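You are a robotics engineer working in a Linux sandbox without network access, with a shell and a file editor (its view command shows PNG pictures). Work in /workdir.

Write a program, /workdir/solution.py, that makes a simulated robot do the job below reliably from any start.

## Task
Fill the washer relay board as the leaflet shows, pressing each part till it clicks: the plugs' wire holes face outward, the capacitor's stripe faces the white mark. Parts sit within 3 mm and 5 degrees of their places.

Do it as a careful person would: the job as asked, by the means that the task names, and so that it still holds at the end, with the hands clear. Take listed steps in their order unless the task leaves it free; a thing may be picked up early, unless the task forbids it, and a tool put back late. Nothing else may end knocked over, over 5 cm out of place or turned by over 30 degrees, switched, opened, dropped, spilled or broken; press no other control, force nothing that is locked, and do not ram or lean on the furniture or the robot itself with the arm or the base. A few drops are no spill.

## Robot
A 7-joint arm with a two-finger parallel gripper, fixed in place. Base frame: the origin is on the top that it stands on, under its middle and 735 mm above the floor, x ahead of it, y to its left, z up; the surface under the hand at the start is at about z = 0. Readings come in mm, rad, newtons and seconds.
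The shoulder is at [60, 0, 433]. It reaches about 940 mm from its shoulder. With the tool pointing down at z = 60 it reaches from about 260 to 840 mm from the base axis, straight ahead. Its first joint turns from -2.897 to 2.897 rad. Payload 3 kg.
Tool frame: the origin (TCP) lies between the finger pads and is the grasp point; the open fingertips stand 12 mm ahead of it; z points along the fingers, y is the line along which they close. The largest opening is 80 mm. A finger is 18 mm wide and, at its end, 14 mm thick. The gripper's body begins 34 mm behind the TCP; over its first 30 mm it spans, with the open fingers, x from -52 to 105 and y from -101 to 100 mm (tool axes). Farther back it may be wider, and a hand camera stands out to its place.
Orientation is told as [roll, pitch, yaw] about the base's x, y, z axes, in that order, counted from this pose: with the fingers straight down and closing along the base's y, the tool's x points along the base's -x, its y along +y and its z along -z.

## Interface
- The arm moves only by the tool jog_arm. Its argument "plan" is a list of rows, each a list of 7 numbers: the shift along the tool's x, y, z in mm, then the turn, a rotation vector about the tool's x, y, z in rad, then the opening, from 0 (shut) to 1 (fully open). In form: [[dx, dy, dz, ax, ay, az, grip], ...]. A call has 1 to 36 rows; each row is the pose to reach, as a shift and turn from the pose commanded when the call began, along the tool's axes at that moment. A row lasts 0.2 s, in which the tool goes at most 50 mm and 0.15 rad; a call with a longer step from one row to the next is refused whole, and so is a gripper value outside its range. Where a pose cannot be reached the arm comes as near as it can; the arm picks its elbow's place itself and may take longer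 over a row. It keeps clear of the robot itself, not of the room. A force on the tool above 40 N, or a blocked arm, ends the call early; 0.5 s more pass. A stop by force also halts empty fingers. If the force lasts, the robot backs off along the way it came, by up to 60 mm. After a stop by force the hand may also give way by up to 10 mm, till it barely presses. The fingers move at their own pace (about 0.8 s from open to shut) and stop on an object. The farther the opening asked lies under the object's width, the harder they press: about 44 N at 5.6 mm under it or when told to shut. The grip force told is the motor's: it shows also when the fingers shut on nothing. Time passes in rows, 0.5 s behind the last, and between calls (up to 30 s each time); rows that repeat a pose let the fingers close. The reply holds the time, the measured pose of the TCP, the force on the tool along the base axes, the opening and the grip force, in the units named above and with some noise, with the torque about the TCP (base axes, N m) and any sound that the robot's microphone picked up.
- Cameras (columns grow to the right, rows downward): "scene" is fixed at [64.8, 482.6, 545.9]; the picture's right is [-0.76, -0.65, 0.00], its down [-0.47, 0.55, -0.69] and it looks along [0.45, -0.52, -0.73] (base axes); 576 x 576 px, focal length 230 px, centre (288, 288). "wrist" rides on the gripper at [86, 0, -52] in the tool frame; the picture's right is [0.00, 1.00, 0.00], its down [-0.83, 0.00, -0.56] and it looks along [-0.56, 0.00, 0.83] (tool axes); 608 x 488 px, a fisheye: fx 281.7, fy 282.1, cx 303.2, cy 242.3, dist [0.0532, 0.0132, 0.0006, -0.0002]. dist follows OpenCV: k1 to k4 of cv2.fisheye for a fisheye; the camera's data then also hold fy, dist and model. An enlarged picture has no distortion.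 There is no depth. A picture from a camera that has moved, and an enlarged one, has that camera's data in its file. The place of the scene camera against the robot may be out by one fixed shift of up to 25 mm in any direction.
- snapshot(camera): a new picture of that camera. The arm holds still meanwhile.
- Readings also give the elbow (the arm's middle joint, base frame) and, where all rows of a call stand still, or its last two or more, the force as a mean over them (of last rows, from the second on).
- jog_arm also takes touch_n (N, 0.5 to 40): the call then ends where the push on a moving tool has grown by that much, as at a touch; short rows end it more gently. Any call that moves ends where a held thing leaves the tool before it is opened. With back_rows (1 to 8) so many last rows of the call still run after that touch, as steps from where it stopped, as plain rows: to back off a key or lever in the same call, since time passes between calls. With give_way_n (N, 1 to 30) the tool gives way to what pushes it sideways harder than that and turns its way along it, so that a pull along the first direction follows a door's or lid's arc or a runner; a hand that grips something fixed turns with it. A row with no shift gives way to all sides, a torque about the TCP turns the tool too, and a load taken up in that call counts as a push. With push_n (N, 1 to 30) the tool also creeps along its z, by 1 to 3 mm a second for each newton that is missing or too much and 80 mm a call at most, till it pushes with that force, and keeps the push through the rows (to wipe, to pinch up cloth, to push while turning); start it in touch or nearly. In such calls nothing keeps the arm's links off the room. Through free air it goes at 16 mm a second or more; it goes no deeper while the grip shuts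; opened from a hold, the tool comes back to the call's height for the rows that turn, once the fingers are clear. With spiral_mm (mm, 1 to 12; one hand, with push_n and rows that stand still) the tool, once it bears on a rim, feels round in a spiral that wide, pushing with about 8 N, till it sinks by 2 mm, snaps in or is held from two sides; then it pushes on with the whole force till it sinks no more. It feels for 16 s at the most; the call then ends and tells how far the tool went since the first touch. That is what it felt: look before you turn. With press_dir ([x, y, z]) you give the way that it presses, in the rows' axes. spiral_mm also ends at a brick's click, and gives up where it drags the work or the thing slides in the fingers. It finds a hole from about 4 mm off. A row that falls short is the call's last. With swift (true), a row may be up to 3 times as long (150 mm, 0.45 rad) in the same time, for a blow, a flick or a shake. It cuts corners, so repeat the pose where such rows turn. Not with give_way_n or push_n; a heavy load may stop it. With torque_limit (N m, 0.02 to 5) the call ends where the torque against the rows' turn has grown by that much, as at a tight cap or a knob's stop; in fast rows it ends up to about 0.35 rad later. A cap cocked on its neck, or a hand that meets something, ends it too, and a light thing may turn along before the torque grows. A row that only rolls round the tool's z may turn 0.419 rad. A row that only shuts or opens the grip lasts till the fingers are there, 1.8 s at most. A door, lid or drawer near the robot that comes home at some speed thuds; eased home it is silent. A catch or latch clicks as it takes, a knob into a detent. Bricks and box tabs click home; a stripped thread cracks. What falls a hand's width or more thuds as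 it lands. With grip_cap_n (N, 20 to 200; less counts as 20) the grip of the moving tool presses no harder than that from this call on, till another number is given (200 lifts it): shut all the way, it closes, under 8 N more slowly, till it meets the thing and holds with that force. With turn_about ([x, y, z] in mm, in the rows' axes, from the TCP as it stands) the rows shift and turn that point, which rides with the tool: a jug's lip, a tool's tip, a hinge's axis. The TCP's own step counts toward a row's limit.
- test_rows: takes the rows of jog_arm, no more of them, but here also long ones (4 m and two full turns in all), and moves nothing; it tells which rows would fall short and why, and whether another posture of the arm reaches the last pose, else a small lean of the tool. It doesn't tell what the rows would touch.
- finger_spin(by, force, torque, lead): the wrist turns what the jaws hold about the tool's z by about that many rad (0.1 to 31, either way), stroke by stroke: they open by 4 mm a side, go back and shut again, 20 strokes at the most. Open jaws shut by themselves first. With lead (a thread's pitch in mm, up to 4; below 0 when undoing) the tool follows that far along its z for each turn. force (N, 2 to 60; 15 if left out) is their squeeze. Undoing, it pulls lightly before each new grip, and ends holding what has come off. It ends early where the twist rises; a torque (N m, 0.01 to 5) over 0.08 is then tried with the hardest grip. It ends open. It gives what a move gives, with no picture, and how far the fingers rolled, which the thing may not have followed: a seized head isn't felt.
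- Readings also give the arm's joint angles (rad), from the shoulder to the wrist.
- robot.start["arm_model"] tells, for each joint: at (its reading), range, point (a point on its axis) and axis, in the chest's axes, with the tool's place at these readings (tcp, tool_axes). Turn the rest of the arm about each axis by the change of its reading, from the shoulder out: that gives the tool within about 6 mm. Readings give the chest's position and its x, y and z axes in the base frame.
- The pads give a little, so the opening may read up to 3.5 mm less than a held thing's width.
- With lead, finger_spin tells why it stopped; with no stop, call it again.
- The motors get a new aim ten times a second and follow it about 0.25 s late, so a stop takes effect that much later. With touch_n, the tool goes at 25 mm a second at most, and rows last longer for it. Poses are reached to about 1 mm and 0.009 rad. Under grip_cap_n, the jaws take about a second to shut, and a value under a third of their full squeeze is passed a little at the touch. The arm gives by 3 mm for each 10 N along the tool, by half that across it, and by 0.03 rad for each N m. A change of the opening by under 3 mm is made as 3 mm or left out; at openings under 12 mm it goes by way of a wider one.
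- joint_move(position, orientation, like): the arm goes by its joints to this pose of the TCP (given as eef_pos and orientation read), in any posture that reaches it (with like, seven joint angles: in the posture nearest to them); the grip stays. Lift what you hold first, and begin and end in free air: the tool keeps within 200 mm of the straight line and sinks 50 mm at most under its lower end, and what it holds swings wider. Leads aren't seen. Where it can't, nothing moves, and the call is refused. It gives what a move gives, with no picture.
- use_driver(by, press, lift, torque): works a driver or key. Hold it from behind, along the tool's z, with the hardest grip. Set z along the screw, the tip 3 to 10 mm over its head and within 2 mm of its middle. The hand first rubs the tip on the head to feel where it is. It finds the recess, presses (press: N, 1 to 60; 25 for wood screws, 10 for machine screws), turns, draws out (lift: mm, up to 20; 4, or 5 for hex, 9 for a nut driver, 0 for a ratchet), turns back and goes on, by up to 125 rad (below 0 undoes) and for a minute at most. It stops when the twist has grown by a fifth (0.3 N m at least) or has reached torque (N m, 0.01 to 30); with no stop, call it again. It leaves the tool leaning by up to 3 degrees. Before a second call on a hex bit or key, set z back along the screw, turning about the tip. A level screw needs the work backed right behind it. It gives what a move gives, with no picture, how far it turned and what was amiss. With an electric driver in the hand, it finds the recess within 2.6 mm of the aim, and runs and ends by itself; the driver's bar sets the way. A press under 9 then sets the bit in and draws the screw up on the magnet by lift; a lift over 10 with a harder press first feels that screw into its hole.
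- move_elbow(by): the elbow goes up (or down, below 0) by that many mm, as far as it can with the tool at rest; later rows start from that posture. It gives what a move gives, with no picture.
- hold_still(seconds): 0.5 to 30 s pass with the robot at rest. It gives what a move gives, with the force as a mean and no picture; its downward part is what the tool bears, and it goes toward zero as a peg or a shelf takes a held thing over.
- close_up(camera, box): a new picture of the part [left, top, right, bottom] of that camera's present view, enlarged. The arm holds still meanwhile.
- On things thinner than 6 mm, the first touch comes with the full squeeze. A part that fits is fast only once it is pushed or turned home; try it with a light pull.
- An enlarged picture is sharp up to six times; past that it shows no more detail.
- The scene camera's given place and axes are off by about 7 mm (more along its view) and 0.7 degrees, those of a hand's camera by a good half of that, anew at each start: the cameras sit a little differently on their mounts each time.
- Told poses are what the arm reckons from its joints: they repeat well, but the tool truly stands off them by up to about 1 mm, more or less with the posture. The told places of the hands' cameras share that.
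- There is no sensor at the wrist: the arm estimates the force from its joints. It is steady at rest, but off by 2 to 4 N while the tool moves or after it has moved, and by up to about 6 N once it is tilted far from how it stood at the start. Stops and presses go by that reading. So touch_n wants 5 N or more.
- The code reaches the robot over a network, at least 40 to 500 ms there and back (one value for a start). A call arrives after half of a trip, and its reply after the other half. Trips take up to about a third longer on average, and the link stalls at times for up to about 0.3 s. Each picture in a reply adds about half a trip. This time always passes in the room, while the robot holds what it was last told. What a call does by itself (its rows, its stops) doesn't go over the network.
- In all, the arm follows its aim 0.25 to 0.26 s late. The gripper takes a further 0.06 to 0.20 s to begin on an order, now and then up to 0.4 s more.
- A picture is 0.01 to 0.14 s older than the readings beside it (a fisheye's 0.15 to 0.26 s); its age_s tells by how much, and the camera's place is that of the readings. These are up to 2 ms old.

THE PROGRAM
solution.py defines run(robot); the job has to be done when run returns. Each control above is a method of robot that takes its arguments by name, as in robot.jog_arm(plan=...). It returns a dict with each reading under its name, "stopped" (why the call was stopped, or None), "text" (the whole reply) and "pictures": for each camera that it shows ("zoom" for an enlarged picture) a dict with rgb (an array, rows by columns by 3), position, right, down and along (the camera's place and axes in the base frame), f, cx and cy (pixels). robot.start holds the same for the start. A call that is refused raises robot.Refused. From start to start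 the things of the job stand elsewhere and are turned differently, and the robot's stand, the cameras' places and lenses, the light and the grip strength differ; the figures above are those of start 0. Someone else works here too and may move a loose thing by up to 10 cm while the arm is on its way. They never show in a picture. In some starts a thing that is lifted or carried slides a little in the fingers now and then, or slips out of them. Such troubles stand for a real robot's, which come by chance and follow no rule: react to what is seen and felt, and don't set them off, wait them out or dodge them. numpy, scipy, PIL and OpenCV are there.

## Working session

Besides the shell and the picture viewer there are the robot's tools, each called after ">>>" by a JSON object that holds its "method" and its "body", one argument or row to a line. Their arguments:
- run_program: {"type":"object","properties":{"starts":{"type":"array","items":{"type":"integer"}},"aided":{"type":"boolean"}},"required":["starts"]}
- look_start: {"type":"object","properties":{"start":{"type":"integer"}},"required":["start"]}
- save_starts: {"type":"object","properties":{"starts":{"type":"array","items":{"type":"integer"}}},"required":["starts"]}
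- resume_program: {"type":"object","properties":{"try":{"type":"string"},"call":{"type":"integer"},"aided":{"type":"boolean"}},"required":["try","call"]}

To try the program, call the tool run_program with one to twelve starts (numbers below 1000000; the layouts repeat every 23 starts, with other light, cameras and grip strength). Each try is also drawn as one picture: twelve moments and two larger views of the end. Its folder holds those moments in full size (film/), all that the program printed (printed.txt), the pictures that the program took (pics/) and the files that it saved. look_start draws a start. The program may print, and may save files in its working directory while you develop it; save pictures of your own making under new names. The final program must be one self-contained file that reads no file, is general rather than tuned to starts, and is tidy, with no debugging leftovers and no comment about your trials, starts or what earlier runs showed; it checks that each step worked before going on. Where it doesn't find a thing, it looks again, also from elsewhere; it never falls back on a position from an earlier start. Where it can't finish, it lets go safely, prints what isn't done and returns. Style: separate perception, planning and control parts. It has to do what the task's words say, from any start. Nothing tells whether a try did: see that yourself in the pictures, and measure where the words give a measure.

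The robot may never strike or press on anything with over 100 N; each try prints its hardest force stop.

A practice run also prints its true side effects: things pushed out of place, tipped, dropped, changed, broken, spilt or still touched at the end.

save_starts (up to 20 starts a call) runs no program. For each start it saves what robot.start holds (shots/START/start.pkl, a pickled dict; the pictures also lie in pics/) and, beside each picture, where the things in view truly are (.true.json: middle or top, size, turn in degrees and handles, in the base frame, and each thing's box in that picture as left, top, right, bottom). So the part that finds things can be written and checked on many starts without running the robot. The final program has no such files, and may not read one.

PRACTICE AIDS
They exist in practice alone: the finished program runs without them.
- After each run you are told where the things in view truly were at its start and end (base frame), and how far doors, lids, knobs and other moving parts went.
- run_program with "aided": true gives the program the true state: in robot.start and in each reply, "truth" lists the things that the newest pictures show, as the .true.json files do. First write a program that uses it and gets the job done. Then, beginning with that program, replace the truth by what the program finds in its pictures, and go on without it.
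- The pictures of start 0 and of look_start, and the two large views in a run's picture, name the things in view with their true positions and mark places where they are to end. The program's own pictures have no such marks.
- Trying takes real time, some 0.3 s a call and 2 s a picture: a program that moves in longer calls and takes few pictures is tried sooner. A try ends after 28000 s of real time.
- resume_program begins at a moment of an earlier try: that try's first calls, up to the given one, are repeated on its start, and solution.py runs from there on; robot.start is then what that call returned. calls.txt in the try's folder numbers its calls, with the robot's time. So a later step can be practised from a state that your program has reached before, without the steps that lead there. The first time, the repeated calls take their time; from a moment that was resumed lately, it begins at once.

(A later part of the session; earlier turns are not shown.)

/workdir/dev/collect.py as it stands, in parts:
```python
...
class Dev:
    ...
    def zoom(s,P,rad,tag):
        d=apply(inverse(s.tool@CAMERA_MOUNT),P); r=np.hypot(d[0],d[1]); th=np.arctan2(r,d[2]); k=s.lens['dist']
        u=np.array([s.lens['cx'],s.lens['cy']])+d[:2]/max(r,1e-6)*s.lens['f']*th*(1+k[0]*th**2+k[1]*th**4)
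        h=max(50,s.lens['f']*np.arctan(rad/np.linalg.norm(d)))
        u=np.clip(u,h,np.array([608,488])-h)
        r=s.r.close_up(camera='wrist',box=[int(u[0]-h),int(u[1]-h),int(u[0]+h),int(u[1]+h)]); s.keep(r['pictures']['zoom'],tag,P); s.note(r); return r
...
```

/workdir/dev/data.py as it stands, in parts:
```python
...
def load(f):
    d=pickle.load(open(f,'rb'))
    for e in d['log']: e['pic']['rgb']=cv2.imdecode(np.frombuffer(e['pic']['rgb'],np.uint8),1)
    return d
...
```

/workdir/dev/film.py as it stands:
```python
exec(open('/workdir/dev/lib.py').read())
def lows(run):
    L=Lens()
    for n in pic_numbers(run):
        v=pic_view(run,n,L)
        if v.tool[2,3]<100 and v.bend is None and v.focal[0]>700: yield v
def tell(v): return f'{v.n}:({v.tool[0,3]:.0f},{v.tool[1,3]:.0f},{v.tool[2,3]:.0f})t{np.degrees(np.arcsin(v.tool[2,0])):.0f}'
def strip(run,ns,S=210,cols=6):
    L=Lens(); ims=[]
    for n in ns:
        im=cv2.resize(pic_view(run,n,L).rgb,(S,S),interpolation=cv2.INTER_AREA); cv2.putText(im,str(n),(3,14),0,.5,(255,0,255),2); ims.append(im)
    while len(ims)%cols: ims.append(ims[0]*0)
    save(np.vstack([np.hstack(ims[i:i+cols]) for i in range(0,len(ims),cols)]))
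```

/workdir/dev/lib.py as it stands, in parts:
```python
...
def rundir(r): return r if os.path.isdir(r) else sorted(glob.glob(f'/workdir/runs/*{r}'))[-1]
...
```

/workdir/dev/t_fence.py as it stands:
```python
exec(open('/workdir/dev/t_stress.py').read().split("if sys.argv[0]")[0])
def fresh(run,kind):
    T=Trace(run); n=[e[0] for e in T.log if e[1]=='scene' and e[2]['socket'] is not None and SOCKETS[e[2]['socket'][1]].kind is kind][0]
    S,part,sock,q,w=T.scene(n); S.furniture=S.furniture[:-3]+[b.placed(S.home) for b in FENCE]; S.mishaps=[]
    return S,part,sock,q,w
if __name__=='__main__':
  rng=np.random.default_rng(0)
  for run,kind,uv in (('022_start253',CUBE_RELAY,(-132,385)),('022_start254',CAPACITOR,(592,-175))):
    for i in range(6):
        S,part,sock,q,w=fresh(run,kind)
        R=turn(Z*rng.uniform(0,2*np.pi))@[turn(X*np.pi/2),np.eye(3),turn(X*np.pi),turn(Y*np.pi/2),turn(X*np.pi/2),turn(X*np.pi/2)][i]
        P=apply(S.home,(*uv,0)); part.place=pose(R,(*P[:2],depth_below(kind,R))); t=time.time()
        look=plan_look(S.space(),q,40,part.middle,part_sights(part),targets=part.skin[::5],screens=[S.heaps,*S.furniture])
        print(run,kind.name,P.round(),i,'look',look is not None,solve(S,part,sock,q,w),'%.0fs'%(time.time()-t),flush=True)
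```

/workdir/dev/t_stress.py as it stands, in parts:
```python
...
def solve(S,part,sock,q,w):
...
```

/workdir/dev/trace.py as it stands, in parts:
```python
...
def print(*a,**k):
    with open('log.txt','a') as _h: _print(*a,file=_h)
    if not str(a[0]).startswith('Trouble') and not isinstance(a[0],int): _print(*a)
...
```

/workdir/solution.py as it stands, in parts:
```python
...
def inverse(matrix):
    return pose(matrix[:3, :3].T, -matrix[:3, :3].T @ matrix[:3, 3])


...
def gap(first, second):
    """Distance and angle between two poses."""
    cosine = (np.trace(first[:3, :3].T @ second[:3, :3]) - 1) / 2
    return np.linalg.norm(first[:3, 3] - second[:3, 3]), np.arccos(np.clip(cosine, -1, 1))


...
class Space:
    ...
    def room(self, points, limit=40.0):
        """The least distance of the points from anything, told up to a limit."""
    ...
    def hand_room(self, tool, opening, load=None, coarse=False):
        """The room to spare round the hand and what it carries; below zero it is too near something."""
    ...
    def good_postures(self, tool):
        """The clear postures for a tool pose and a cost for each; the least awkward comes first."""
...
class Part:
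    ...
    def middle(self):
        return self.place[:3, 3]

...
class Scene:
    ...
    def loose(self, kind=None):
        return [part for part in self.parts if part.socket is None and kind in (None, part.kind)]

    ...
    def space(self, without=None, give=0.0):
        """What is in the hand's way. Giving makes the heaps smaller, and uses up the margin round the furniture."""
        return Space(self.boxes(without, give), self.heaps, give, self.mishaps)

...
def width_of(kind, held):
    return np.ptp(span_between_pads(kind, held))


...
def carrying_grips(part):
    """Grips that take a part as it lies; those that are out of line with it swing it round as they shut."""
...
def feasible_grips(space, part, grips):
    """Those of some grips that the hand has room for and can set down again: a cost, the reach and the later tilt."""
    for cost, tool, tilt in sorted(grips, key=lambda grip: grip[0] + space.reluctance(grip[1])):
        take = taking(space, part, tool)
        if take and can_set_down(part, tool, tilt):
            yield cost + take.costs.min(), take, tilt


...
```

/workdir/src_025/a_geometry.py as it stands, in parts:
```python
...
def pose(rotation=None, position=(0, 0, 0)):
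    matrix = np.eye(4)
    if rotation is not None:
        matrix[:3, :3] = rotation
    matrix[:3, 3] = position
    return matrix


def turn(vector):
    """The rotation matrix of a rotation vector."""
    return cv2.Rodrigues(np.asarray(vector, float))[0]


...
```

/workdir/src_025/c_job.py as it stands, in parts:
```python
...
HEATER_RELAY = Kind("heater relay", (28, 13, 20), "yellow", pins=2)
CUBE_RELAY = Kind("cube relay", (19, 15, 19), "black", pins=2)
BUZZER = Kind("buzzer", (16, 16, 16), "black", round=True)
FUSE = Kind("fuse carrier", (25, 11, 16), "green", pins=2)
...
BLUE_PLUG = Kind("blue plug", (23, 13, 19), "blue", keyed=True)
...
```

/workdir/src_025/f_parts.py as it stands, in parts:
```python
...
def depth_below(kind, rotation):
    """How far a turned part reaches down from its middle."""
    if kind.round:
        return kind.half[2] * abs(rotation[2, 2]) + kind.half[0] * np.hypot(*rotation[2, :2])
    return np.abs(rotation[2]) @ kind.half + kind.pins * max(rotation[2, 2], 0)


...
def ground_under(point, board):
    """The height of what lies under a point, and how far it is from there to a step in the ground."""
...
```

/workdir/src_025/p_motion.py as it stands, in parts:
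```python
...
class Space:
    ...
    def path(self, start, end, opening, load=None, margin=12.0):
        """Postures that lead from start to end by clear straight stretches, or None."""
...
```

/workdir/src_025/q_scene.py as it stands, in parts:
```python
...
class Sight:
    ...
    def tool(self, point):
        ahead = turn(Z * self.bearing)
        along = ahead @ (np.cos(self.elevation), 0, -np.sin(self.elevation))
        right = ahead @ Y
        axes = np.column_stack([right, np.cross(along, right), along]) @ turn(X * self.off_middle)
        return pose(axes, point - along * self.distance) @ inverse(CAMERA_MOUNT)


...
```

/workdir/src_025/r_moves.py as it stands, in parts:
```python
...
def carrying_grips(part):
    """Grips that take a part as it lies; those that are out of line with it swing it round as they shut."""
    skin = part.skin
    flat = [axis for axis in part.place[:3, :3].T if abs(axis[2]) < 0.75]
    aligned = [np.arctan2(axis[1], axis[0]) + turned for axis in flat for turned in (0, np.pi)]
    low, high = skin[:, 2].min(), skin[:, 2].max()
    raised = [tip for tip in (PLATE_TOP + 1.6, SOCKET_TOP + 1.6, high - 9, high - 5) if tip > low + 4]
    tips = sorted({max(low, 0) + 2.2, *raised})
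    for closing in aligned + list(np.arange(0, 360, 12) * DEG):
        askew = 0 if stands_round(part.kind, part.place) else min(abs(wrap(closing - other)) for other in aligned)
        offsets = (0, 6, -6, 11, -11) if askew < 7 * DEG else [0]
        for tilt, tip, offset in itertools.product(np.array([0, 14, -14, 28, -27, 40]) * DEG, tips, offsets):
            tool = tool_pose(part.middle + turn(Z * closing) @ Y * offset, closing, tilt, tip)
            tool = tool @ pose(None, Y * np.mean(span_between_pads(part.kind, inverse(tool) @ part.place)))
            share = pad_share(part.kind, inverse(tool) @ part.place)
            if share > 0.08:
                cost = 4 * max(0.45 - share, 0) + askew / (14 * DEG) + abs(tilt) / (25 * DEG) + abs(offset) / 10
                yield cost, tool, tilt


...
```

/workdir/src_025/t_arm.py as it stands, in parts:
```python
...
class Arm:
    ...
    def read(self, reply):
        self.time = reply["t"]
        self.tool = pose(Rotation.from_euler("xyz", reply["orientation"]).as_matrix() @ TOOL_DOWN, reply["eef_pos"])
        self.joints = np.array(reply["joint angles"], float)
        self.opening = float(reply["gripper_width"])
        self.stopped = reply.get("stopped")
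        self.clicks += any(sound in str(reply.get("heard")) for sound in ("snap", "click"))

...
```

```bash
cd /workdir && export OMP_NUM_THREADS=1 OPENBLAS_NUM_THREADS=1 && cat > dev/t_drops2.py <<'E'
exec(open('/workdir/dev/film.py').read())
def pics(run):
    out=[]
    for f in sorted(glob.glob(rundir(run)+'/pics/*zoom.json')):
        j=json.load(open(f)); out.append((int(os.path.basename(f).split('_')[0]),np.array(j['position']),np.array(j['along']),j['f'],np.array(j['right']),np.array(j['down'])))
    return sorted(out,key=lambda p:p[0])
def at(p,z): return (p[1]-p[2]*(p[1][2]-z)/p[2][2])[:2]
for run in sys.argv[1:]:
    P=pics(run); last=0
    for i,p in enumerate(P):
        d=(p[1][2])/-p[2][2]
        if p[0]>205 and 370<d<480 and p[3]<560 and p[0]-P[i-1][0]>1:
            prev=P[i-1]; before=[q for q in P[:i] if q[1][2]<190 and q[3]>700][-1]
            nxt=[q for q in P[i+1:i+40] if q[1][2]<240 and q[3]>700][:3]
            print(run[-3:],p[0],'since',p[0]-before[0],'last near',at(before,15).round(),'scan',at(p,0).round(),'next',[at(q,10).round().tolist() for q in nxt],'dist',[round(np.linalg.norm(at(q,10)-at(p,0))) for q in nxt])
E
python3 dev/t_drops2.py 025_start315 025_start317 025_start319 023_start299 023_start300 023_start30{1,2,3,4,5,6,7,8,9} 023_start310 2>&1 | cut -c1-200
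```

```text
315 344 since 18 last near [353.  40.] scan [378.   6.] next [[355.0, -30.0], [346.0, -18.0], [390.0, -19.0]] dist [43, 40, 28]
315 543 since 15 last near [ 246. -430.] scan [ 210. -415.] next [[230.0, -453.0], [255.0, -444.0], [225.0, 115.0]] dist [43, 54, 530]
315 673 since 16 last near [ 253. -435.] scan [ 233. -425.] next [[198.0, -438.0], [246.0, -449.0], [224.0, -440.0]] dist [38, 28, 17]
315 844 since 25 last near [214. -53.] scan [407. -87.] next [[421.0, -193.0], [414.0, -192.0], [418.0, -147.0]] dist [107, 105, 61]
317 641 since 15 last near [335. 683.] scan [371. 611.] next [[406.0, 639.0], [386.0, 649.0], [404.0, 638.0]] dist [44, 41, 42]
317 736 since 16 last near [126. 226.] scan [ 13. 418.] next [[55.0, 366.0], [58.0, 372.0], [31.0, 411.0]] dist [68, 65, 19]
319 395 since 28 last near [ 104. -256.] scan [ 306. -118.] next [[351.0, -79.0], [355.0, -101.0], [334.0, -100.0]] dist [59, 52, 33]
319 506 since 18 last near [229. 370.] scan [380. 249.] next [] dist []
319 518 since 30 last near [229. 370.] scan [195. 350.] next [[406.0, 175.0]] dist [274]
319 535 since 47 last near [229. 370.] scan [ 197. -230.] next [[406.0, 175.0], [427.0, 191.0], [402.0, 176.0]] dist [456, 480, 455]
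319 555 since 67 last near [229. 370.] scan [314.  75.] next [[406.0, 175.0], [427.0, 191.0], [402.0, 176.0]] dist [136, 162, 134]
319 599 since 15 last near [433. 159.] scan [399. 159.] next [[438.0, 170.0], [425.0, 192.0], [437.0, 156.0]] dist [41, 42, 39]
319 644 since 4 last near [445. 178.] scan [459. 172.] next [] dist []
319 656 since 16 last near [445. 178.] scan [186. 392.] next [] dist []
319 671 since 31 last near [445. 178.] scan [ 194. -180.] next [[433.0, 172.0], [458.0, 182.0], [417.0, 196.0]] dist [425, 447, 437]
319 694 since 54 last near [445. 178.] scan [293. 111.] next [[433.0, 172.0], [458.0, 182.0], [417.0, 196.0]] dist [153, 180, 151]
319 792 since 16 last near [283. 309.] scan [275. 223.] next [[237.0, 251.0], [225.0, 251.0], [259.0, 251.0]] dist [47, 57, 33]
299 928 since 5 last near [-57. 282.] scan [-28. 303.] next [[171.0, 186.0], [165.0, 193.0], [182.0, 344.0]] dist [231, 222, 214]
299 989 since 17 last near [159. 302.] scan [276. 328.] next [[436.0, 468.0], [452.0, 455.0], [435.0, 466.0]] dist [212, 217, 210]
300 224 since 4 last near [-17. 376.] scan [-16. 276.] next [[79.0, 282.0], [47.0, 278.0], [-54.0, 398.0]] dist [95, 63, 128]
300 519 since 15 last near [ 258. -211.] scan [ 274. -241.] next [[283.0, -199.0], [305.0, -215.0], [262.0, -224.0]] dist [43, 40, 21]
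300 561 since 17 last near [ 259. -226.] scan [ 377. -109.] next [[284.0, 106.0], [269.0, 157.0], [301.0, 67.0]] dist [234, 286, 191]
300 588 since 4 last near [300.  72.] scan [ 86. 386.] next [[252.0, 245.0], [200.0, 208.0], [297.0, 265.0]] dist [217, 211, 243]
300 625 since 7 last near [256. 176.] scan [451. -18.] next [[292.0, 98.0], [267.0, 157.0], [316.0, 190.0]] dist [197, 254, 248]
300 648 since 6 last near [270. 152.] scan [264. 181.] next [[316.0, 190.0], [289.0, 232.0], [336.0, 151.0]] dist [52, 57, 78]
300 837 since 4 last near [341. 175.] scan [142. 423.] next [[275.0, 316.0], [251.0, 362.0], [188.0, 238.0]] dist [170, 124, 190]
300 866 since 3 last near [194. 227.] scan [514.  52.] next [[521.0, -431.0], [530.0, -427.0]] dist [484, 479]
300 874 since 11 last near [194. 227.] scan [-166.  369.] next [[521.0, -431.0], [530.0, -427.0], [519.0, -442.0]] dist [1055, 1057, 1062]
300 894 since 31 last near [194. 227.] scan [ 463. -255.] next [[521.0, -431.0], [530.0, -427.0], [519.0, -442.0]] dist [185, 184, 195]
301 254 since 7 last near [471. 223.] scan [480. 213.] next [[395.0, 118.0], [424.0, 113.0], [223.0, -132.0]] dist [128, 114, 430]
301 336 since 21 last near [ 528. -155.] scan [ 534. -126.] next [[547.0, -172.0], [572.0, -161.0], [557.0, -184.0]] dist [47, 51, 62]
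304 636 since 19 last near [421. 122.] scan [372. 151.] next [[328.0, 165.0], [327.0, 163.0], [330.0, 164.0]] dist [47, 47, 44]
304 678 since 18 last near [327. 154.] scan [379. 129.] next [[465.0, 214.0], [458.0, 214.0], [470.0, 199.0]] dist [120, 116, 114]
304 747 since 18 last near [479. 168.] scan [418. 212.] next [[390.0, 140.0], [409.0, 144.0], [365.0, 197.0]] dist [77, 69, 54]
305 1192 since 4 last near [168. 424.] scan [152. 405.] next [[161.0, 306.0], [128.0, 297.0], [169.0, 325.0]] dist [100, 111, 82]
308 530 since 16 last near [428.  21.] scan [409.  49.] next [[452.0, 43.0], [445.0, 66.0], [442.0, 73.0]] dist [43, 40, 41]
308 780 since 14 last near [342. 101.] scan [375. 137.] next [[374.0, 95.0], [360.0, 111.0], [346.0, 108.0]] dist [42, 30, 41]
309 629 since 15 last near [226. -56.] scan [229. -66.] next [[185.0, -46.0], [184.0, -33.0], [205.0, -60.0]] dist [49, 56, 25]
310 750 since 17 last near [234. 190.] scan [198. 203.] next [[207.0, 165.0], [197.0, 196.0], [187.0, 155.0]] dist [39, 8, 50]
310 879 since 16 last near [ 163. -431.] scan [ 208. -424.] next [[225.0, -438.0], [253.0, -439.0], [224.0, -410.0]] dist [22, 47, 21]
```

```bash
cd /workdir && export OMP_NUM_THREADS=1 OPENBLAS_NUM_THREADS=1 && python3 - <<'E'
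exec(open('/workdir/dev/film.py').read())
r='025_start314'
V=[v for v in lows(r) if v.tool[2,3]<85 and 150<v.n<640]; print(' '.join(tell(v) for v in V))
strip(r,[v.n for v in V][:24],160,8); a=cv2.imread('/tmp/a.png')
r='025_start318'
V=[v for v in lows(r) if v.tool[2,3]<85 and 200<v.n<460]; print(' '.join(tell(v) for v in V))
strip(r,[v.n for v in V][:16],160,8); b=cv2.imread('/tmp/a.png'); cv2.imwrite('/tmp/a.png',np.vstack([a,b]))
E
```

```text
220:(302,-438,56)t-30 235:(27,-414,67)t47 252:(24,-414,56)t-0 266:(268,-196,78)t-0 280:(260,72,61)t-0 291:(439,-50,71)t-0 311:(439,-51,52)t-0 336:(251,-538,50)t-26 352:(16,-402,60)t47 371:(18,-409,48)t-0 385:(268,-289,79)t0 400:(182,126,58)t28 433:(185,129,55)t40 462:(189,130,55)t40 479:(434,-47,74)t40 500:(443,-50,55)t-30 518:(443,-50,55)t-30 529:(437,-46,65)t47 554:(439,-49,57)t-30 564:(437,-47,62)t47 579:(324,67,42)t0 590:(469,100,64)t0 619:(439,-50,52)t-0 632:(284,-241,78)t-0
213:(325,-446,44)t0 229:(22,-402,64)t-0 252:(21,-402,47)t-26 265:(23,-410,62)t47 284:(23,-409,56)t-0 299:(269,-96,82)t-0 320:(226,217,67)t14 360:(234,250,53)t-14 374:(440,20,73)t-14 391:(439,18,52)t-0 401:(267,-49,82)t0 417:(196,-473,51)t-30 430:(37,-408,63)t47 445:(24,-404,57)t-30 456:(26,-405,59)t47
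```

View /tmp/a.png

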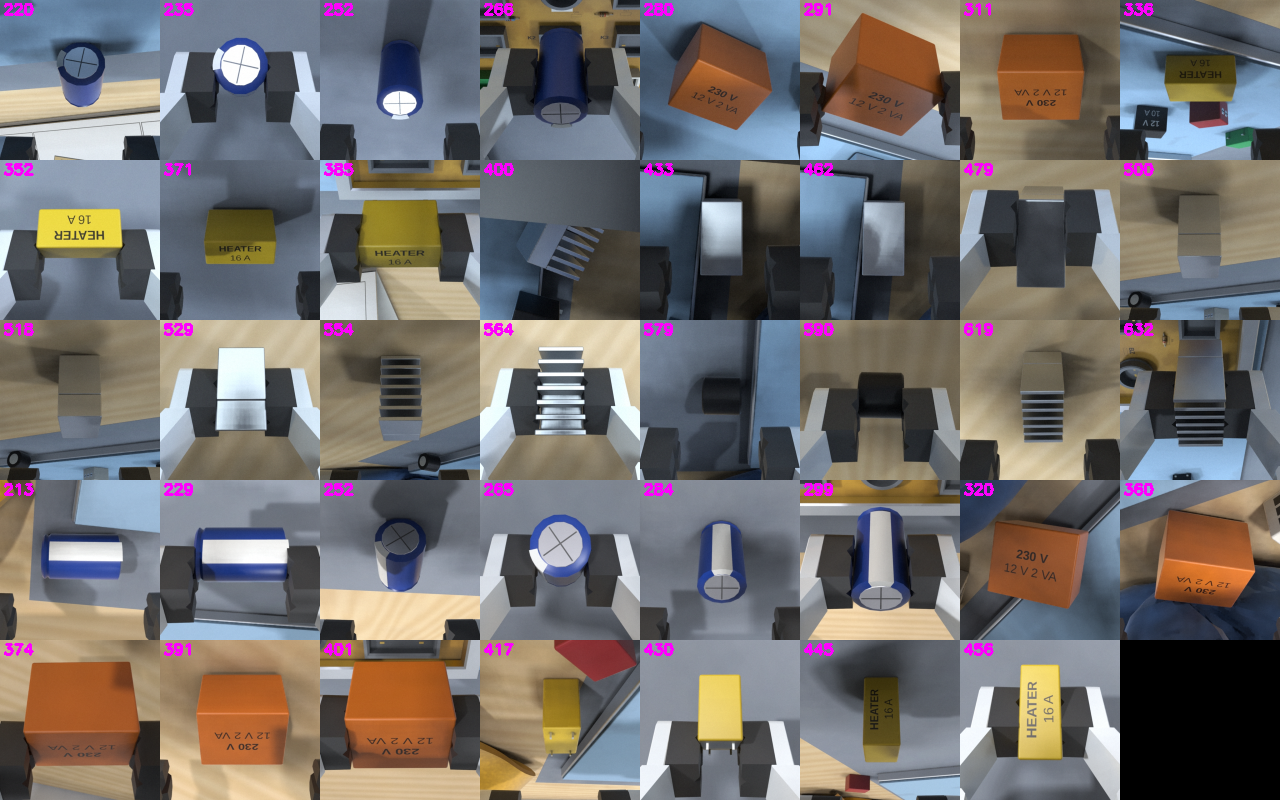

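```bash
cd /workdir && export OMP_NUM_THREADS=1 OPENBLAS_NUM_THREADS=1 && cat runs/025_start315/pics/$(ls runs/025_start315/pics | grep zoom.json | sed -n 100p); echo; sed -n '/^class View/,/^class Wire/p' src/d_views.py | head -90
```

```text
{"position": [345.1, -54.2, 108.0], "right": [0.0066, -1.0, 0.0023], "down": [-0.8259, -0.0042, 0.5638], "along": [-0.5638, -0.0055, -0.8259], "f": 1121.0, "cx": 302.3, "cy": 117.5, "age_s": 0.186}
class View:
    """One picture of the hand's camera, with the hand as it stood."""

    def __init__(self, picture, lens, tool, opening):
        self.rgb, self.lens, self.tool, self.opening = np.asarray(picture["rgb"]), lens, tool, opening
        axes = np.column_stack([picture[name] for name in ("right", "down", "along")])
        self.told = pose(Rotation.from_matrix(axes).as_matrix(), picture["position"])
        self.focal = np.array([picture["f"], picture.get("fy", picture["f"])], float)
        self.centre = np.array([picture["cx"], picture["cy"]], float)
        self.bend = picture.get("dist") if "fish" in str(picture.get("model")) else None

    @property
    def camera(self):
        return self.told @ small_pose(self.lens.error)

    @property
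    def eye(self):
        return self.camera[:3, 3]

    def pixels(self, points, camera=None):
        seen = apply(inverse(self.camera if camera is None else camera), points)
        if self.bend is None:
            return seen[..., :2] / np.maximum(seen[..., 2:], 1e-3) * self.focal + self.centre
        angle = np.arctan2(np.linalg.norm(seen[..., :2], axis=-1, keepdims=True), seen[..., 2:])
        radius = angle * (1 + sum(k * angle ** (2 * n + 2) for n, k in enumerate(self.bend)))
        return unit(seen[..., :2]) * radius * self.focal + self.centre

    def scale(self, point):
        """Pixels to a millimetre at a point."""
        offset = point - self.told[:3, 3]
        return self.focal[0] / (max(offset @ self.told[:3, 2], 20) if self.bend is None else np.linalg.norm(offset))

    def covers(self, pixels, border=2):
        inside = ((pixels > border) & (pixels < np.array(self.rgb.shape[1::-1]) - 1 - border)).all(-1)
        return inside if self.bend is None else inside & (np.linalg.norm(pixels - self.centre, axis=-1) < 322)

    def shows(self, points, screens=()):
        """Whether points lie in the picture with neither the hand, the robot nor a screen before them."""
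        shown, eye = self.covers(self.pixels(points)), self.eye
        hand = [box.grown(HAND_BLUR).placed(self.tool) for box in finger_boxes(self.opening) + HAND_BODY[:1]]
        for box in [*hand, *BASE_BOXES, *screens]:
            shown &= ~box.hides(points, eye)
        return shown

    def layer(self, name):
        """The picture as "tones", whose contrast counts alike in light and shade, as "hues", in which shadows
        and creases have no edges, or as its likeness to a named colour."""
        if name == "tones":
            return cv2.GaussianBlur(np.log(self.rgb.astype(np.float32) + 24), (0, 0), 0.8)
        if name == "hues":
            return cv2.GaussianBlur(tints(self.rgb), (0, 0), 1.2)
        return likeness(cv2.GaussianBlur(self.rgb * self.lens.balance, (0, 0), 1.0), name)[..., None]

    def colours(self, points):
        """The colours seen at points, freed from the camera's cast."""
        return sample(self.rgb, self.pixels(points)).astype(np.float32) * self.lens.balance


def tints(colours):
    """Red and blue against green, on a logarithmic scale: a colour without its brightness."""
    tones = np.log(np.asarray(colours, np.float32) + 8)
    return tones[..., ::2] - tones[..., 1:2]


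def ramp(values, zero, one):
    return np.clip((values - zero) / (one - zero), 0, 1)


def likeness(image, colour):
    """How much each pixel of a balanced picture looks like a colour, from 0 to 1."""
    hue, saturation, value = cv2.split(cv2.cvtColor(image / np.float32(255), cv2.COLOR_RGB2HSV))
    if colour in HUES:
        middle, width, palest = HUES[colour]
        return (ramp(np.abs(wrap(hue - middle, 360)), width + 2, width - 2)
                * ramp(saturation, palest - 0.05, palest + 0.05) * ramp(value, 0.04, 0.08))
    light = value / np.percentile(value[::4, ::4], 75)
    warmth = (image[..., 0] - image[..., 2]) / (255 * value + 8)
    if colour == "black":
        return np.maximum(ramp(light, 0.42, 0.25), ramp(np.abs(warmth), 0.12, 0.06) * ramp(light, 0.95, 0.55))
    return ramp(warmth, -0.02, 0.04) * ramp(saturation, 0.3, 0.2) * ramp(light, 0.3, 0.55)


def sample(image, pixels):
    flat = np.asarray(pixels, np.float32).reshape(-1, 2)
    padded = np.zeros((-(-len(flat) // 1024) * 1024 or 1024, 2), np.float32)
    padded[:len(flat)] = flat
    values = cv2.remap(image, padded.reshape(-1, 1024, 2), None, cv2.INTER_LINEAR, borderMode=cv2.BORDER_REPLICATE)
    return values.reshape(len(padded), -1)[:len(flat)].reshape(*np.shape(pixels)[:-1], *image.shape[2:])
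```

```bash
cd /workdir && export OMP_NUM_THREADS=1 OPENBLAS_NUM_THREADS=1 && cat > dev/t_drops2.py <<'E'
import glob,json,os,sys,numpy as np
from PIL import Image
def pics(run):
    out=[]
    for f in glob.glob(f'/workdir/runs/{run}/pics/*zoom.json'):
        j=json.load(open(f)); W,H=Image.open(f[:-5]+'.png').size
        ray=np.array(j['along'])+(W/2-j['cx'])/j['f']*np.array(j['right'])+(H/2-j['cy'])/j['f']*np.array(j['down'])
        out.append((int(os.path.basename(f).split('_')[0]),np.array(j['position']),ray/np.linalg.norm(ray),j['f'],np.array(j['along'])))
    return sorted(out,key=lambda p:p[0])
def at(p,z): return (p[1]-p[2]*(p[1][2]-z)/p[2][2])[:2]
for run in sys.argv[1:]:
    P=pics(run)
    for i,p in enumerate(P):
        if p[0]>205 and p[1][2]>300 and p[3]<560 and p[0]-P[i-1][0]>1 and 500<P[i-1][3]<760:
            nxt=[q for q in P[i+1:] if q[1][2]<150 and q[3]>700][:1]
            if nxt: print(run[-3:],p[0],'scan',at(p,0).round(),'taken at',nxt[0][0],at(nxt[0],12).round(),'dist',round(np.linalg.norm(at(nxt[0],12)-at(p,0))))
E
python3 dev/t_drops2.py 025_start315 025_start317 025_start319 023_start299 023_start300 023_start30{1,2,3,4,5,6,7,8,9} 023_start310 2>&1 | cut -c1-200
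```

```text
315 344 scan [356. -32.] taken at 354 [370. -19.] dist 20
315 543 scan [ 232. -454.] taken at 563 [ 232. -436.] dist 18
315 673 scan [ 191. -441.] taken at 690 [ 216. -438.] dist 25
315 844 scan [ 449. -102.] taken at 859 [ 411. -170.] dist 78
317 641 scan [404. 637.] taken at 654 [396. 631.] dist 10
317 736 scan [ 43. 390.] taken at 748 [ 43. 386.] dist 4
319 395 scan [279. -84.] taken at 404 [371. -83.] dist 92
319 506 scan [410. 283.] taken at 575 [424. 166.] dist 118
319 599 scan [438. 179.] taken at 610 [423. 167.] dist 19
319 792 scan [232. 233.] taken at 812 [251. 254.] dist 28
299 989 scan [298. 361.] taken at 1004 [422. 444.] dist 150
300 519 scan [ 283. -201.] taken at 540 [ 280. -215.] dist 14
300 561 scan [369. -66.] taken at 618 [252. 205.] dist 295
304 636 scan [376. 114.] taken at 652 [335. 179.] dist 76
304 678 scan [407. 152.] taken at 697 [455. 196.] dist 65
304 747 scan [434. 180.] taken at 759 [394. 155.] dist 47
308 530 scan [445.  58.] taken at 541 [441.  49.] dist 10
308 780 scan [388. 104.] taken at 797 [376. 117.] dist 17
309 629 scan [188. -50.] taken at 652 [197. -58.] dist 12
310 750 scan [222. 169.] taken at 770 [215. 181.] dist 14
310 879 scan [ 233. -458.] taken at 887 [ 233. -425.] dist 33
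```

```bash
cd /workdir && grep -n "PEDESTAL\|OWN_BOXES\|STAND_SHADOW\|BASE_BOXES\|shows_part\|empty_grips" src/*.py; sed -n '/^class Box/,$p' src/a_geometry.py; sed -n 1,75p src/s_slides.py
```

```text
src/b_robot.py:19:PEDESTAL = Box.spanning((-106, -106, 0), (106, 106, 72))
src/b_robot.py:22:BASE_BOXES = [STAND, PEDESTAL, COLUMN, POLE]
src/d_views.py:67:        for box in [*hand, *BASE_BOXES, *screens]:
src/f_parts.py:178:def shows_part(view, kind, place, screens):
src/g_marks.py:150:        shown = [view for view in views if shows_part(view, kind, place, screens)]
src/p_motion.py:9:OWN_BOXES = [STAND.grown(8), PEDESTAL, COLUMN.grown(8), POLE, Box.spanning((-8, -68, 240), (128, 68, 380)),
src/p_motion.py:43:        self.boxes = self.things + OWN_BOXES
src/p_motion.py:89:            first = 5 if any(box is own for own in OWN_BOXES[4:]) else 0
src/q_scene.py:33:    empty_grips: int = 0
src/q_scene.py:112:        return self.heaps.distance(point) > -5 and all(box.distance(point) > 0 for box in [*self.furniture, PEDESTAL])
src/q_scene.py:152:            hidden = np.any([screen.hides(targets, eye) for screen in [*screens, *BASE_BOXES]], 0).mean()
src/s_slides.py:9:STAND_SHADOW = STAND.grown((0, 0, 300))
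src/s_slides.py:108:                     np.linalg.norm(edge[..., :2], axis=-1) - PEDESTAL.half[0] - 22], -1).min(1)
src/s_slides.py:116:        if (STAND_SHADOW.distance(fingers) > 20 and scene.heaps.distance(fingers) > 18
src/s_slides.py:236:        cramped = (np.maximum(rooms - STAND_SHADOW.distance(points), 0) / 30
src/s_slides.py:238:        overlap = np.maximum(8 - STAND_SHADOW.distance(carried(boards, HAND_SHADOW)).min(1), 0)
src/v_hand.py:48:        self.part, self.held, part.empty_grips = part, held, 0
src/v_hand.py:57:        part.empty_grips += self.arm.opening < 3
src/v_hand.py:58:        if part.empty_grips == 3:
src/w_job.py:99:        return (part in self.scene.riders() and STAND_SHADOW.distance(part.middle) < distance - 7
class Box:
    frame: np.ndarray
    half: np.ndarray

    @staticmethod
    def spanning(low, high):
        low, high = np.array(low, float), np.array(high, float)
        return Box(pose(None, (low + high) / 2), np.abs(high - low) / 2)

    def placed(self, matrix):
        return Box(matrix @ self.frame, self.half)

    def grown(self, margin):
        return Box(self.frame, self.half + margin)

    def skin(self, step):
        """Points that cover the surface."""
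        points = grid(*[spaced(-h, h, step) for h in self.half])
        return apply(self.frame, points[(np.abs(points) > self.half - 1e-6).any(1)])

    def distance(self, points):
        """Signed distance of points, below zero inside."""
        beyond = np.abs((points - self.frame[:3, 3]) @ self.frame[:3, :3]) - self.half
        return np.linalg.norm(np.maximum(beyond, 0), axis=-1) + np.minimum(beyond.max(-1), 0)

    def hides(self, points, eye):
        """Whether the box stands between the eye and each point."""
        start = (eye - self.frame[:3, 3]) @ self.frame[:3, :3]
        rays = (points - eye) @ self.frame[:3, :3] + 1e-9
        near, far = (-self.half - start) / rays, (self.half - start) / rays
        enter, leave = np.minimum(near, far).max(-1), np.maximum(near, far).min(-1)
        return (enter < leave) & (enter < 1) & (leave > 0)


# ======================================================================================
# Planning: pushing the fixture, or a part, where the hand has no room
# ======================================================================================

SLIDE_STEP, MOST_STEPS, PUSH_GAP, NUDGE_GAP = 10.0, 36, 7.0, 2.5
PUSH_TILTS = np.array([0, -14, 14, -26, 28, 38]) * DEG
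STAND_SHADOW = STAND.grown((0, 0, 300))
# At these distances from the stand, the hand can take a part with its narrow side to it, and turned any way.
ELBOW_ROOM, FULL_ROOM = 62.0, 125.0
PLATE_EDGE = Wire.drawn(rectangle(*2 * PLATE.half[:2]), PLATE_TOP / 2, 16).points
# The outline of the room that the upright hand takes over the sockets, in the board's axes.
HAND_SHADOW = Wire.drawn([(176, 64), (-174, 64), (-174, -68), (-86, -68), (-86, -94), (86, -94), (86, -68), (176, -68)],
                         0, 12).points


def pushing_tools(foot, way, top, tilt):
    """Poses at which the shut fingertips touch a thing, given by its foot and its height, to push it along a way."""
    for closing in np.array([0, 180, 90, 270, 30, 60, 120, 150, 210, 240, 300, 330]) * DEG:
        tool = tool_pose(np.zeros(3), np.arctan2(way[1], way[0]) + np.pi / 2 + closing, tilt, foot[2] + 3.2)
        tips = apply(tool, finger_points(0))
        tips = tips[tips[:, 2] < top + 2]
        ahead = tips @ way
        yield shifted(tool, (foot - tips[ahead > ahead.max() - 1].mean(0)) * (1, 1, 0))


def nudges(space, part):
    """Ways to shove a part along the ground with the shut fingertips: a cost, the reach and the part's shift."""
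    skin, around = part.skin, space.including([part.box])
    least = min(space.room(skin + Z), 0) - 0.5
    faces = [unit(axis * (side, side, 0)) for axis in part.place[:3, :3].T for side in (1, -1) if abs(axis[2]) < 0.75]
    faces = faces[-2:] if part.rolls else faces
    for way in faces + [turn(Z * bearing) @ X for bearing in np.arange(0, 360, 30) * DEG]:
        askew = 0 if stands_round(part.kind, part.place) else 1 - max(way @ face for face in faces)
        foot = (part.middle + way * ((skin - part.middle) @ way).min()) * (1, 1, 0) + Z * max(skin[:, 2].min(), 0)
        tools = (tool for tilt in PUSH_TILTS for tool in pushing_tools(foot, way, skin[:, 2].max(), tilt))
        reaches = filter(None, (around.reach(shifted(tool, -way * NUDGE_GAP), [0], 36) for tool in tools))
        for reach in itertools.islice(reaches, 4):
            for length in np.arange(6, 61, 6):
                if (space.room(skin + Z + way * length) < least
                        or space.hand_room(shifted(reach.tool, way * (length + NUDGE_GAP)), 0) < 0):
                    break
                if length % 12 == 0:
                    yield reach.costs.min() + 6 * askew + length / 60, reach, way * length


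def plan_nudge(scene, part):
    """The reach and the shift of a nudge after which the hand can take a part, or None."""
    space, options, grip_costs = scene.space(part, GIVES[1]), [], {}
    for cost, reach, shift in sorted(nudges(space, part), key=lambda nudge: nudge[0])[:60]:
        if shift.tobytes() not in grip_costs:
            moved = Part(part.kind, shifted(part.place, shift), seen=True)
            grips = itertools.islice(feasible_grips(space, moved, carrying_grips(moved)), 6)
            grip_costs[shift.tobytes()] = np.mean(([grip[0] for grip in grips] + [9] * 6)[:6])
        if grip_costs[shift.tobytes()] < 9:
            options.append((cost + grip_costs[shift.tobytes()], reach, shift))
    return min(options, key=lambda option: option[0])[1:] if options else None


class Stroke:
    """A push square on a side of the plate or the frame, given by its foot, its inward normal and its height.

    Pushed sideways off its middle, the long plate swings about a point near its far end.
    """

    def __init__(self, contact, inward, top):
        self.contact, self.inward, self.top = contact, inward, top
        lever = contact[0] * inward[1]
        step = pose(None, inward * SLIDE_STEP)
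        if lever:
            pivot = -X * (np.sign(contact[0]) * PLATE.half[0] + 4000 / contact[0])
            swing = turn(Z * np.sign(lever) * SLIDE_STEP / np.linalg.norm(contact - pivot))
            step = pose(swing, pivot - swing @ pivot)
        self.course = np.array([np.linalg.matrix_power(step, count) for count in range(MOST_STEPS + 1)])
```

```bash
cd /workdir && export OMP_NUM_THREADS=1 OPENBLAS_NUM_THREADS=1 && cat > dev/t_under.py <<'E'
__name__='x'
exec(open('/workdir/dev/t_fence.py').read())
import inspect as _i
if len(sys.argv)>1:
    src=open('/workdir/src/r_moves.py').read().replace('np.array([0, 14, -14, 28, -27, 40])','np.array([0, 14, -14, 28, -27, 40, 48, 55])'); exec(src)
rng=np.random.default_rng(0)
for run,where in (('020_start218','side'),('022_start261','side')):
  for d in (-30,-15,0,10,20):
    row=[]
    for i in range(5):
        kind=[BLUE_PLUG,CUBE_RELAY,HEATER_RELAY,BUZZER,FUSE][i]
        S,part,sock,q,w=fresh(run,kind)
        R=turn(Z*rng.uniform(0,2*np.pi))@turn(X*np.pi/2)
        P=np.array((rng.uniform(85,125),-127+d,0))
        if ground_under(P,S.board)[0]>0 or ground_under(P,S.board)[1]<15: row.append('-'); continue
        part.place=pose(R,(*P[:2],depth_below(kind,R))); t=time.time()
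        row.append(solve(S,part,sock,q,w))
    print(run,d,row,flush=True)
E
(timeout 550 python3 dev/t_under.py > /tmp/u0.txt 2>&1 &) ; timeout 550 python3 dev/t_under.py steep > /tmp/u1.txt 2>&1; sleep 5; cat /tmp/u0.txt; echo; cat /tmp/u1.txt
```

```text
020_start218 -30 ['MMI', 'MI', ' FAIL', 'MMI', ' FAIL']
020_start218 -15 ['MMI', 'MMI', 'MMI', 'MMI', 'MMI']
020_start218 0 [' FAIL', ' FAIL', ' FAIL', ' FAIL', ' FAIL']
020_start218 10 [' FAIL', ' FAIL', ' FAIL', ' FAIL', ' FAIL']
020_start218 20 [' FAIL', ' FAIL', ' FAIL', ' FAIL', ' FAIL']
022_start261 -30 ['MMI', 'MMI', 'MMI', 'MMI', 'MMI']
022_start261 -15 ['MMI', 'MMI', 'MMI', 'MMI', 'MMI']
022_start261 0 [' FAIL', ' FAIL', 'MMI', ' FAIL', ' FAIL']
022_start261 10 [' FAIL', ' FAIL', ' FAIL', ' FAIL', ' FAIL']
022_start261 20 [' FAIL', ' FAIL', ' FAIL', ' FAIL', ' FAIL']

020_start218 -30 ['MMI', 'MI', ' FAIL', 'MMI', ' FAIL']
020_start218 -15 ['MMI', 'MMI', 'MMI', 'MMI', 'MMI']
020_start218 0 ['MMI', 'MMI', 'MMI', ' FAIL', ' FAIL']
020_start218 10 [' FAIL', ' FAIL', ' FAIL', ' FAIL', ' FAIL']
020_start218 20 [' FAIL', ' FAIL', ' FAIL', ' FAIL', ' FAIL']
022_start261 -30 ['MMI', 'MMI', 'MMI', 'MMI', 'MMI']
022_start261 -15 ['MMI', 'MMI', 'MMI', 'MMI', 'MMI']
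022_start261 0 [' FAIL', ' FAIL', 'MMI', ' FAIL', ' FAIL']
022_start261 10 ['MMI', ' FAIL', ' FAIL', ' FAIL', ' FAIL']
```

```bash
cd /workdir && diff -rq src src_025; cat src/*.py | diff -q - solution.py; pgrep -fa t_under; cat /tmp/u1.txt | tail -2; export OMP_NUM_THREADS=1 OPENBLAS_NUM_THREADS=1 && cat > /tmp/t1.py <<'E'
__name__='x'
exec(open('/workdir/dev/t_fence.py').read())
rng=np.random.default_rng(0)
for i in range(5):
    kind=[BLUE_PLUG,CUBE_RELAY,HEATER_RELAY,BUZZER,FUSE][i]
    S,part,sock,q,w=fresh('020_start218',kind)
    yaw=rng.uniform(0,2*np.pi); R=turn(Z*yaw)@turn(X*np.pi/2)
    P=np.array((rng.uniform(85,125),-157,0))
    part.place=pose(R,(*P[:2],depth_below(kind,R)))
    if i not in (2,4): continue
    sp=S.space(part,0)
    print(kind.name,P.round(),'yaw %.0f'%np.degrees(yaw),'board',S.board[:3,3].round(),'ground',ground_under(P,S.board),'room',sp.room(part.skin+Z*5),
          [(o.kind.name,o.middle.round().tolist()) for o in S.loose() if o is not part and gap(o.place,part.place)[0]<120])
    G=list(carrying_grips(part)); ok=[g for g in G if sp.hand_room(g[1],width_of(kind,inverse(g[1])@part.place)+7)>0]
    print(len(G),len(ok),len([g for g in ok if len(sp.good_postures(g[1])[0])]),len(list(feasible_grips(sp,part,G))))
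E
python3 /tmp/t1.py
```

```text
022_start261 0 [' FAIL', ' FAIL', 'MMI', ' FAIL', ' FAIL']
022_start261 10 ['MMI', ' FAIL', ' FAIL', ' FAIL', ' FAIL']
heater relay [ 122. -157.    0.] yaw 293 board [ 231. -115.    0.] ground (0.0, np.float64(28.962913864928026)) room 5.0 []
1214 0 0 0
fuse carrier [ 122. -157.    0.] yaw 196 board [ 231. -115.    0.] ground (0.0, np.float64(28.070249477316764)) room 5.0 []
710 0 0 0
```

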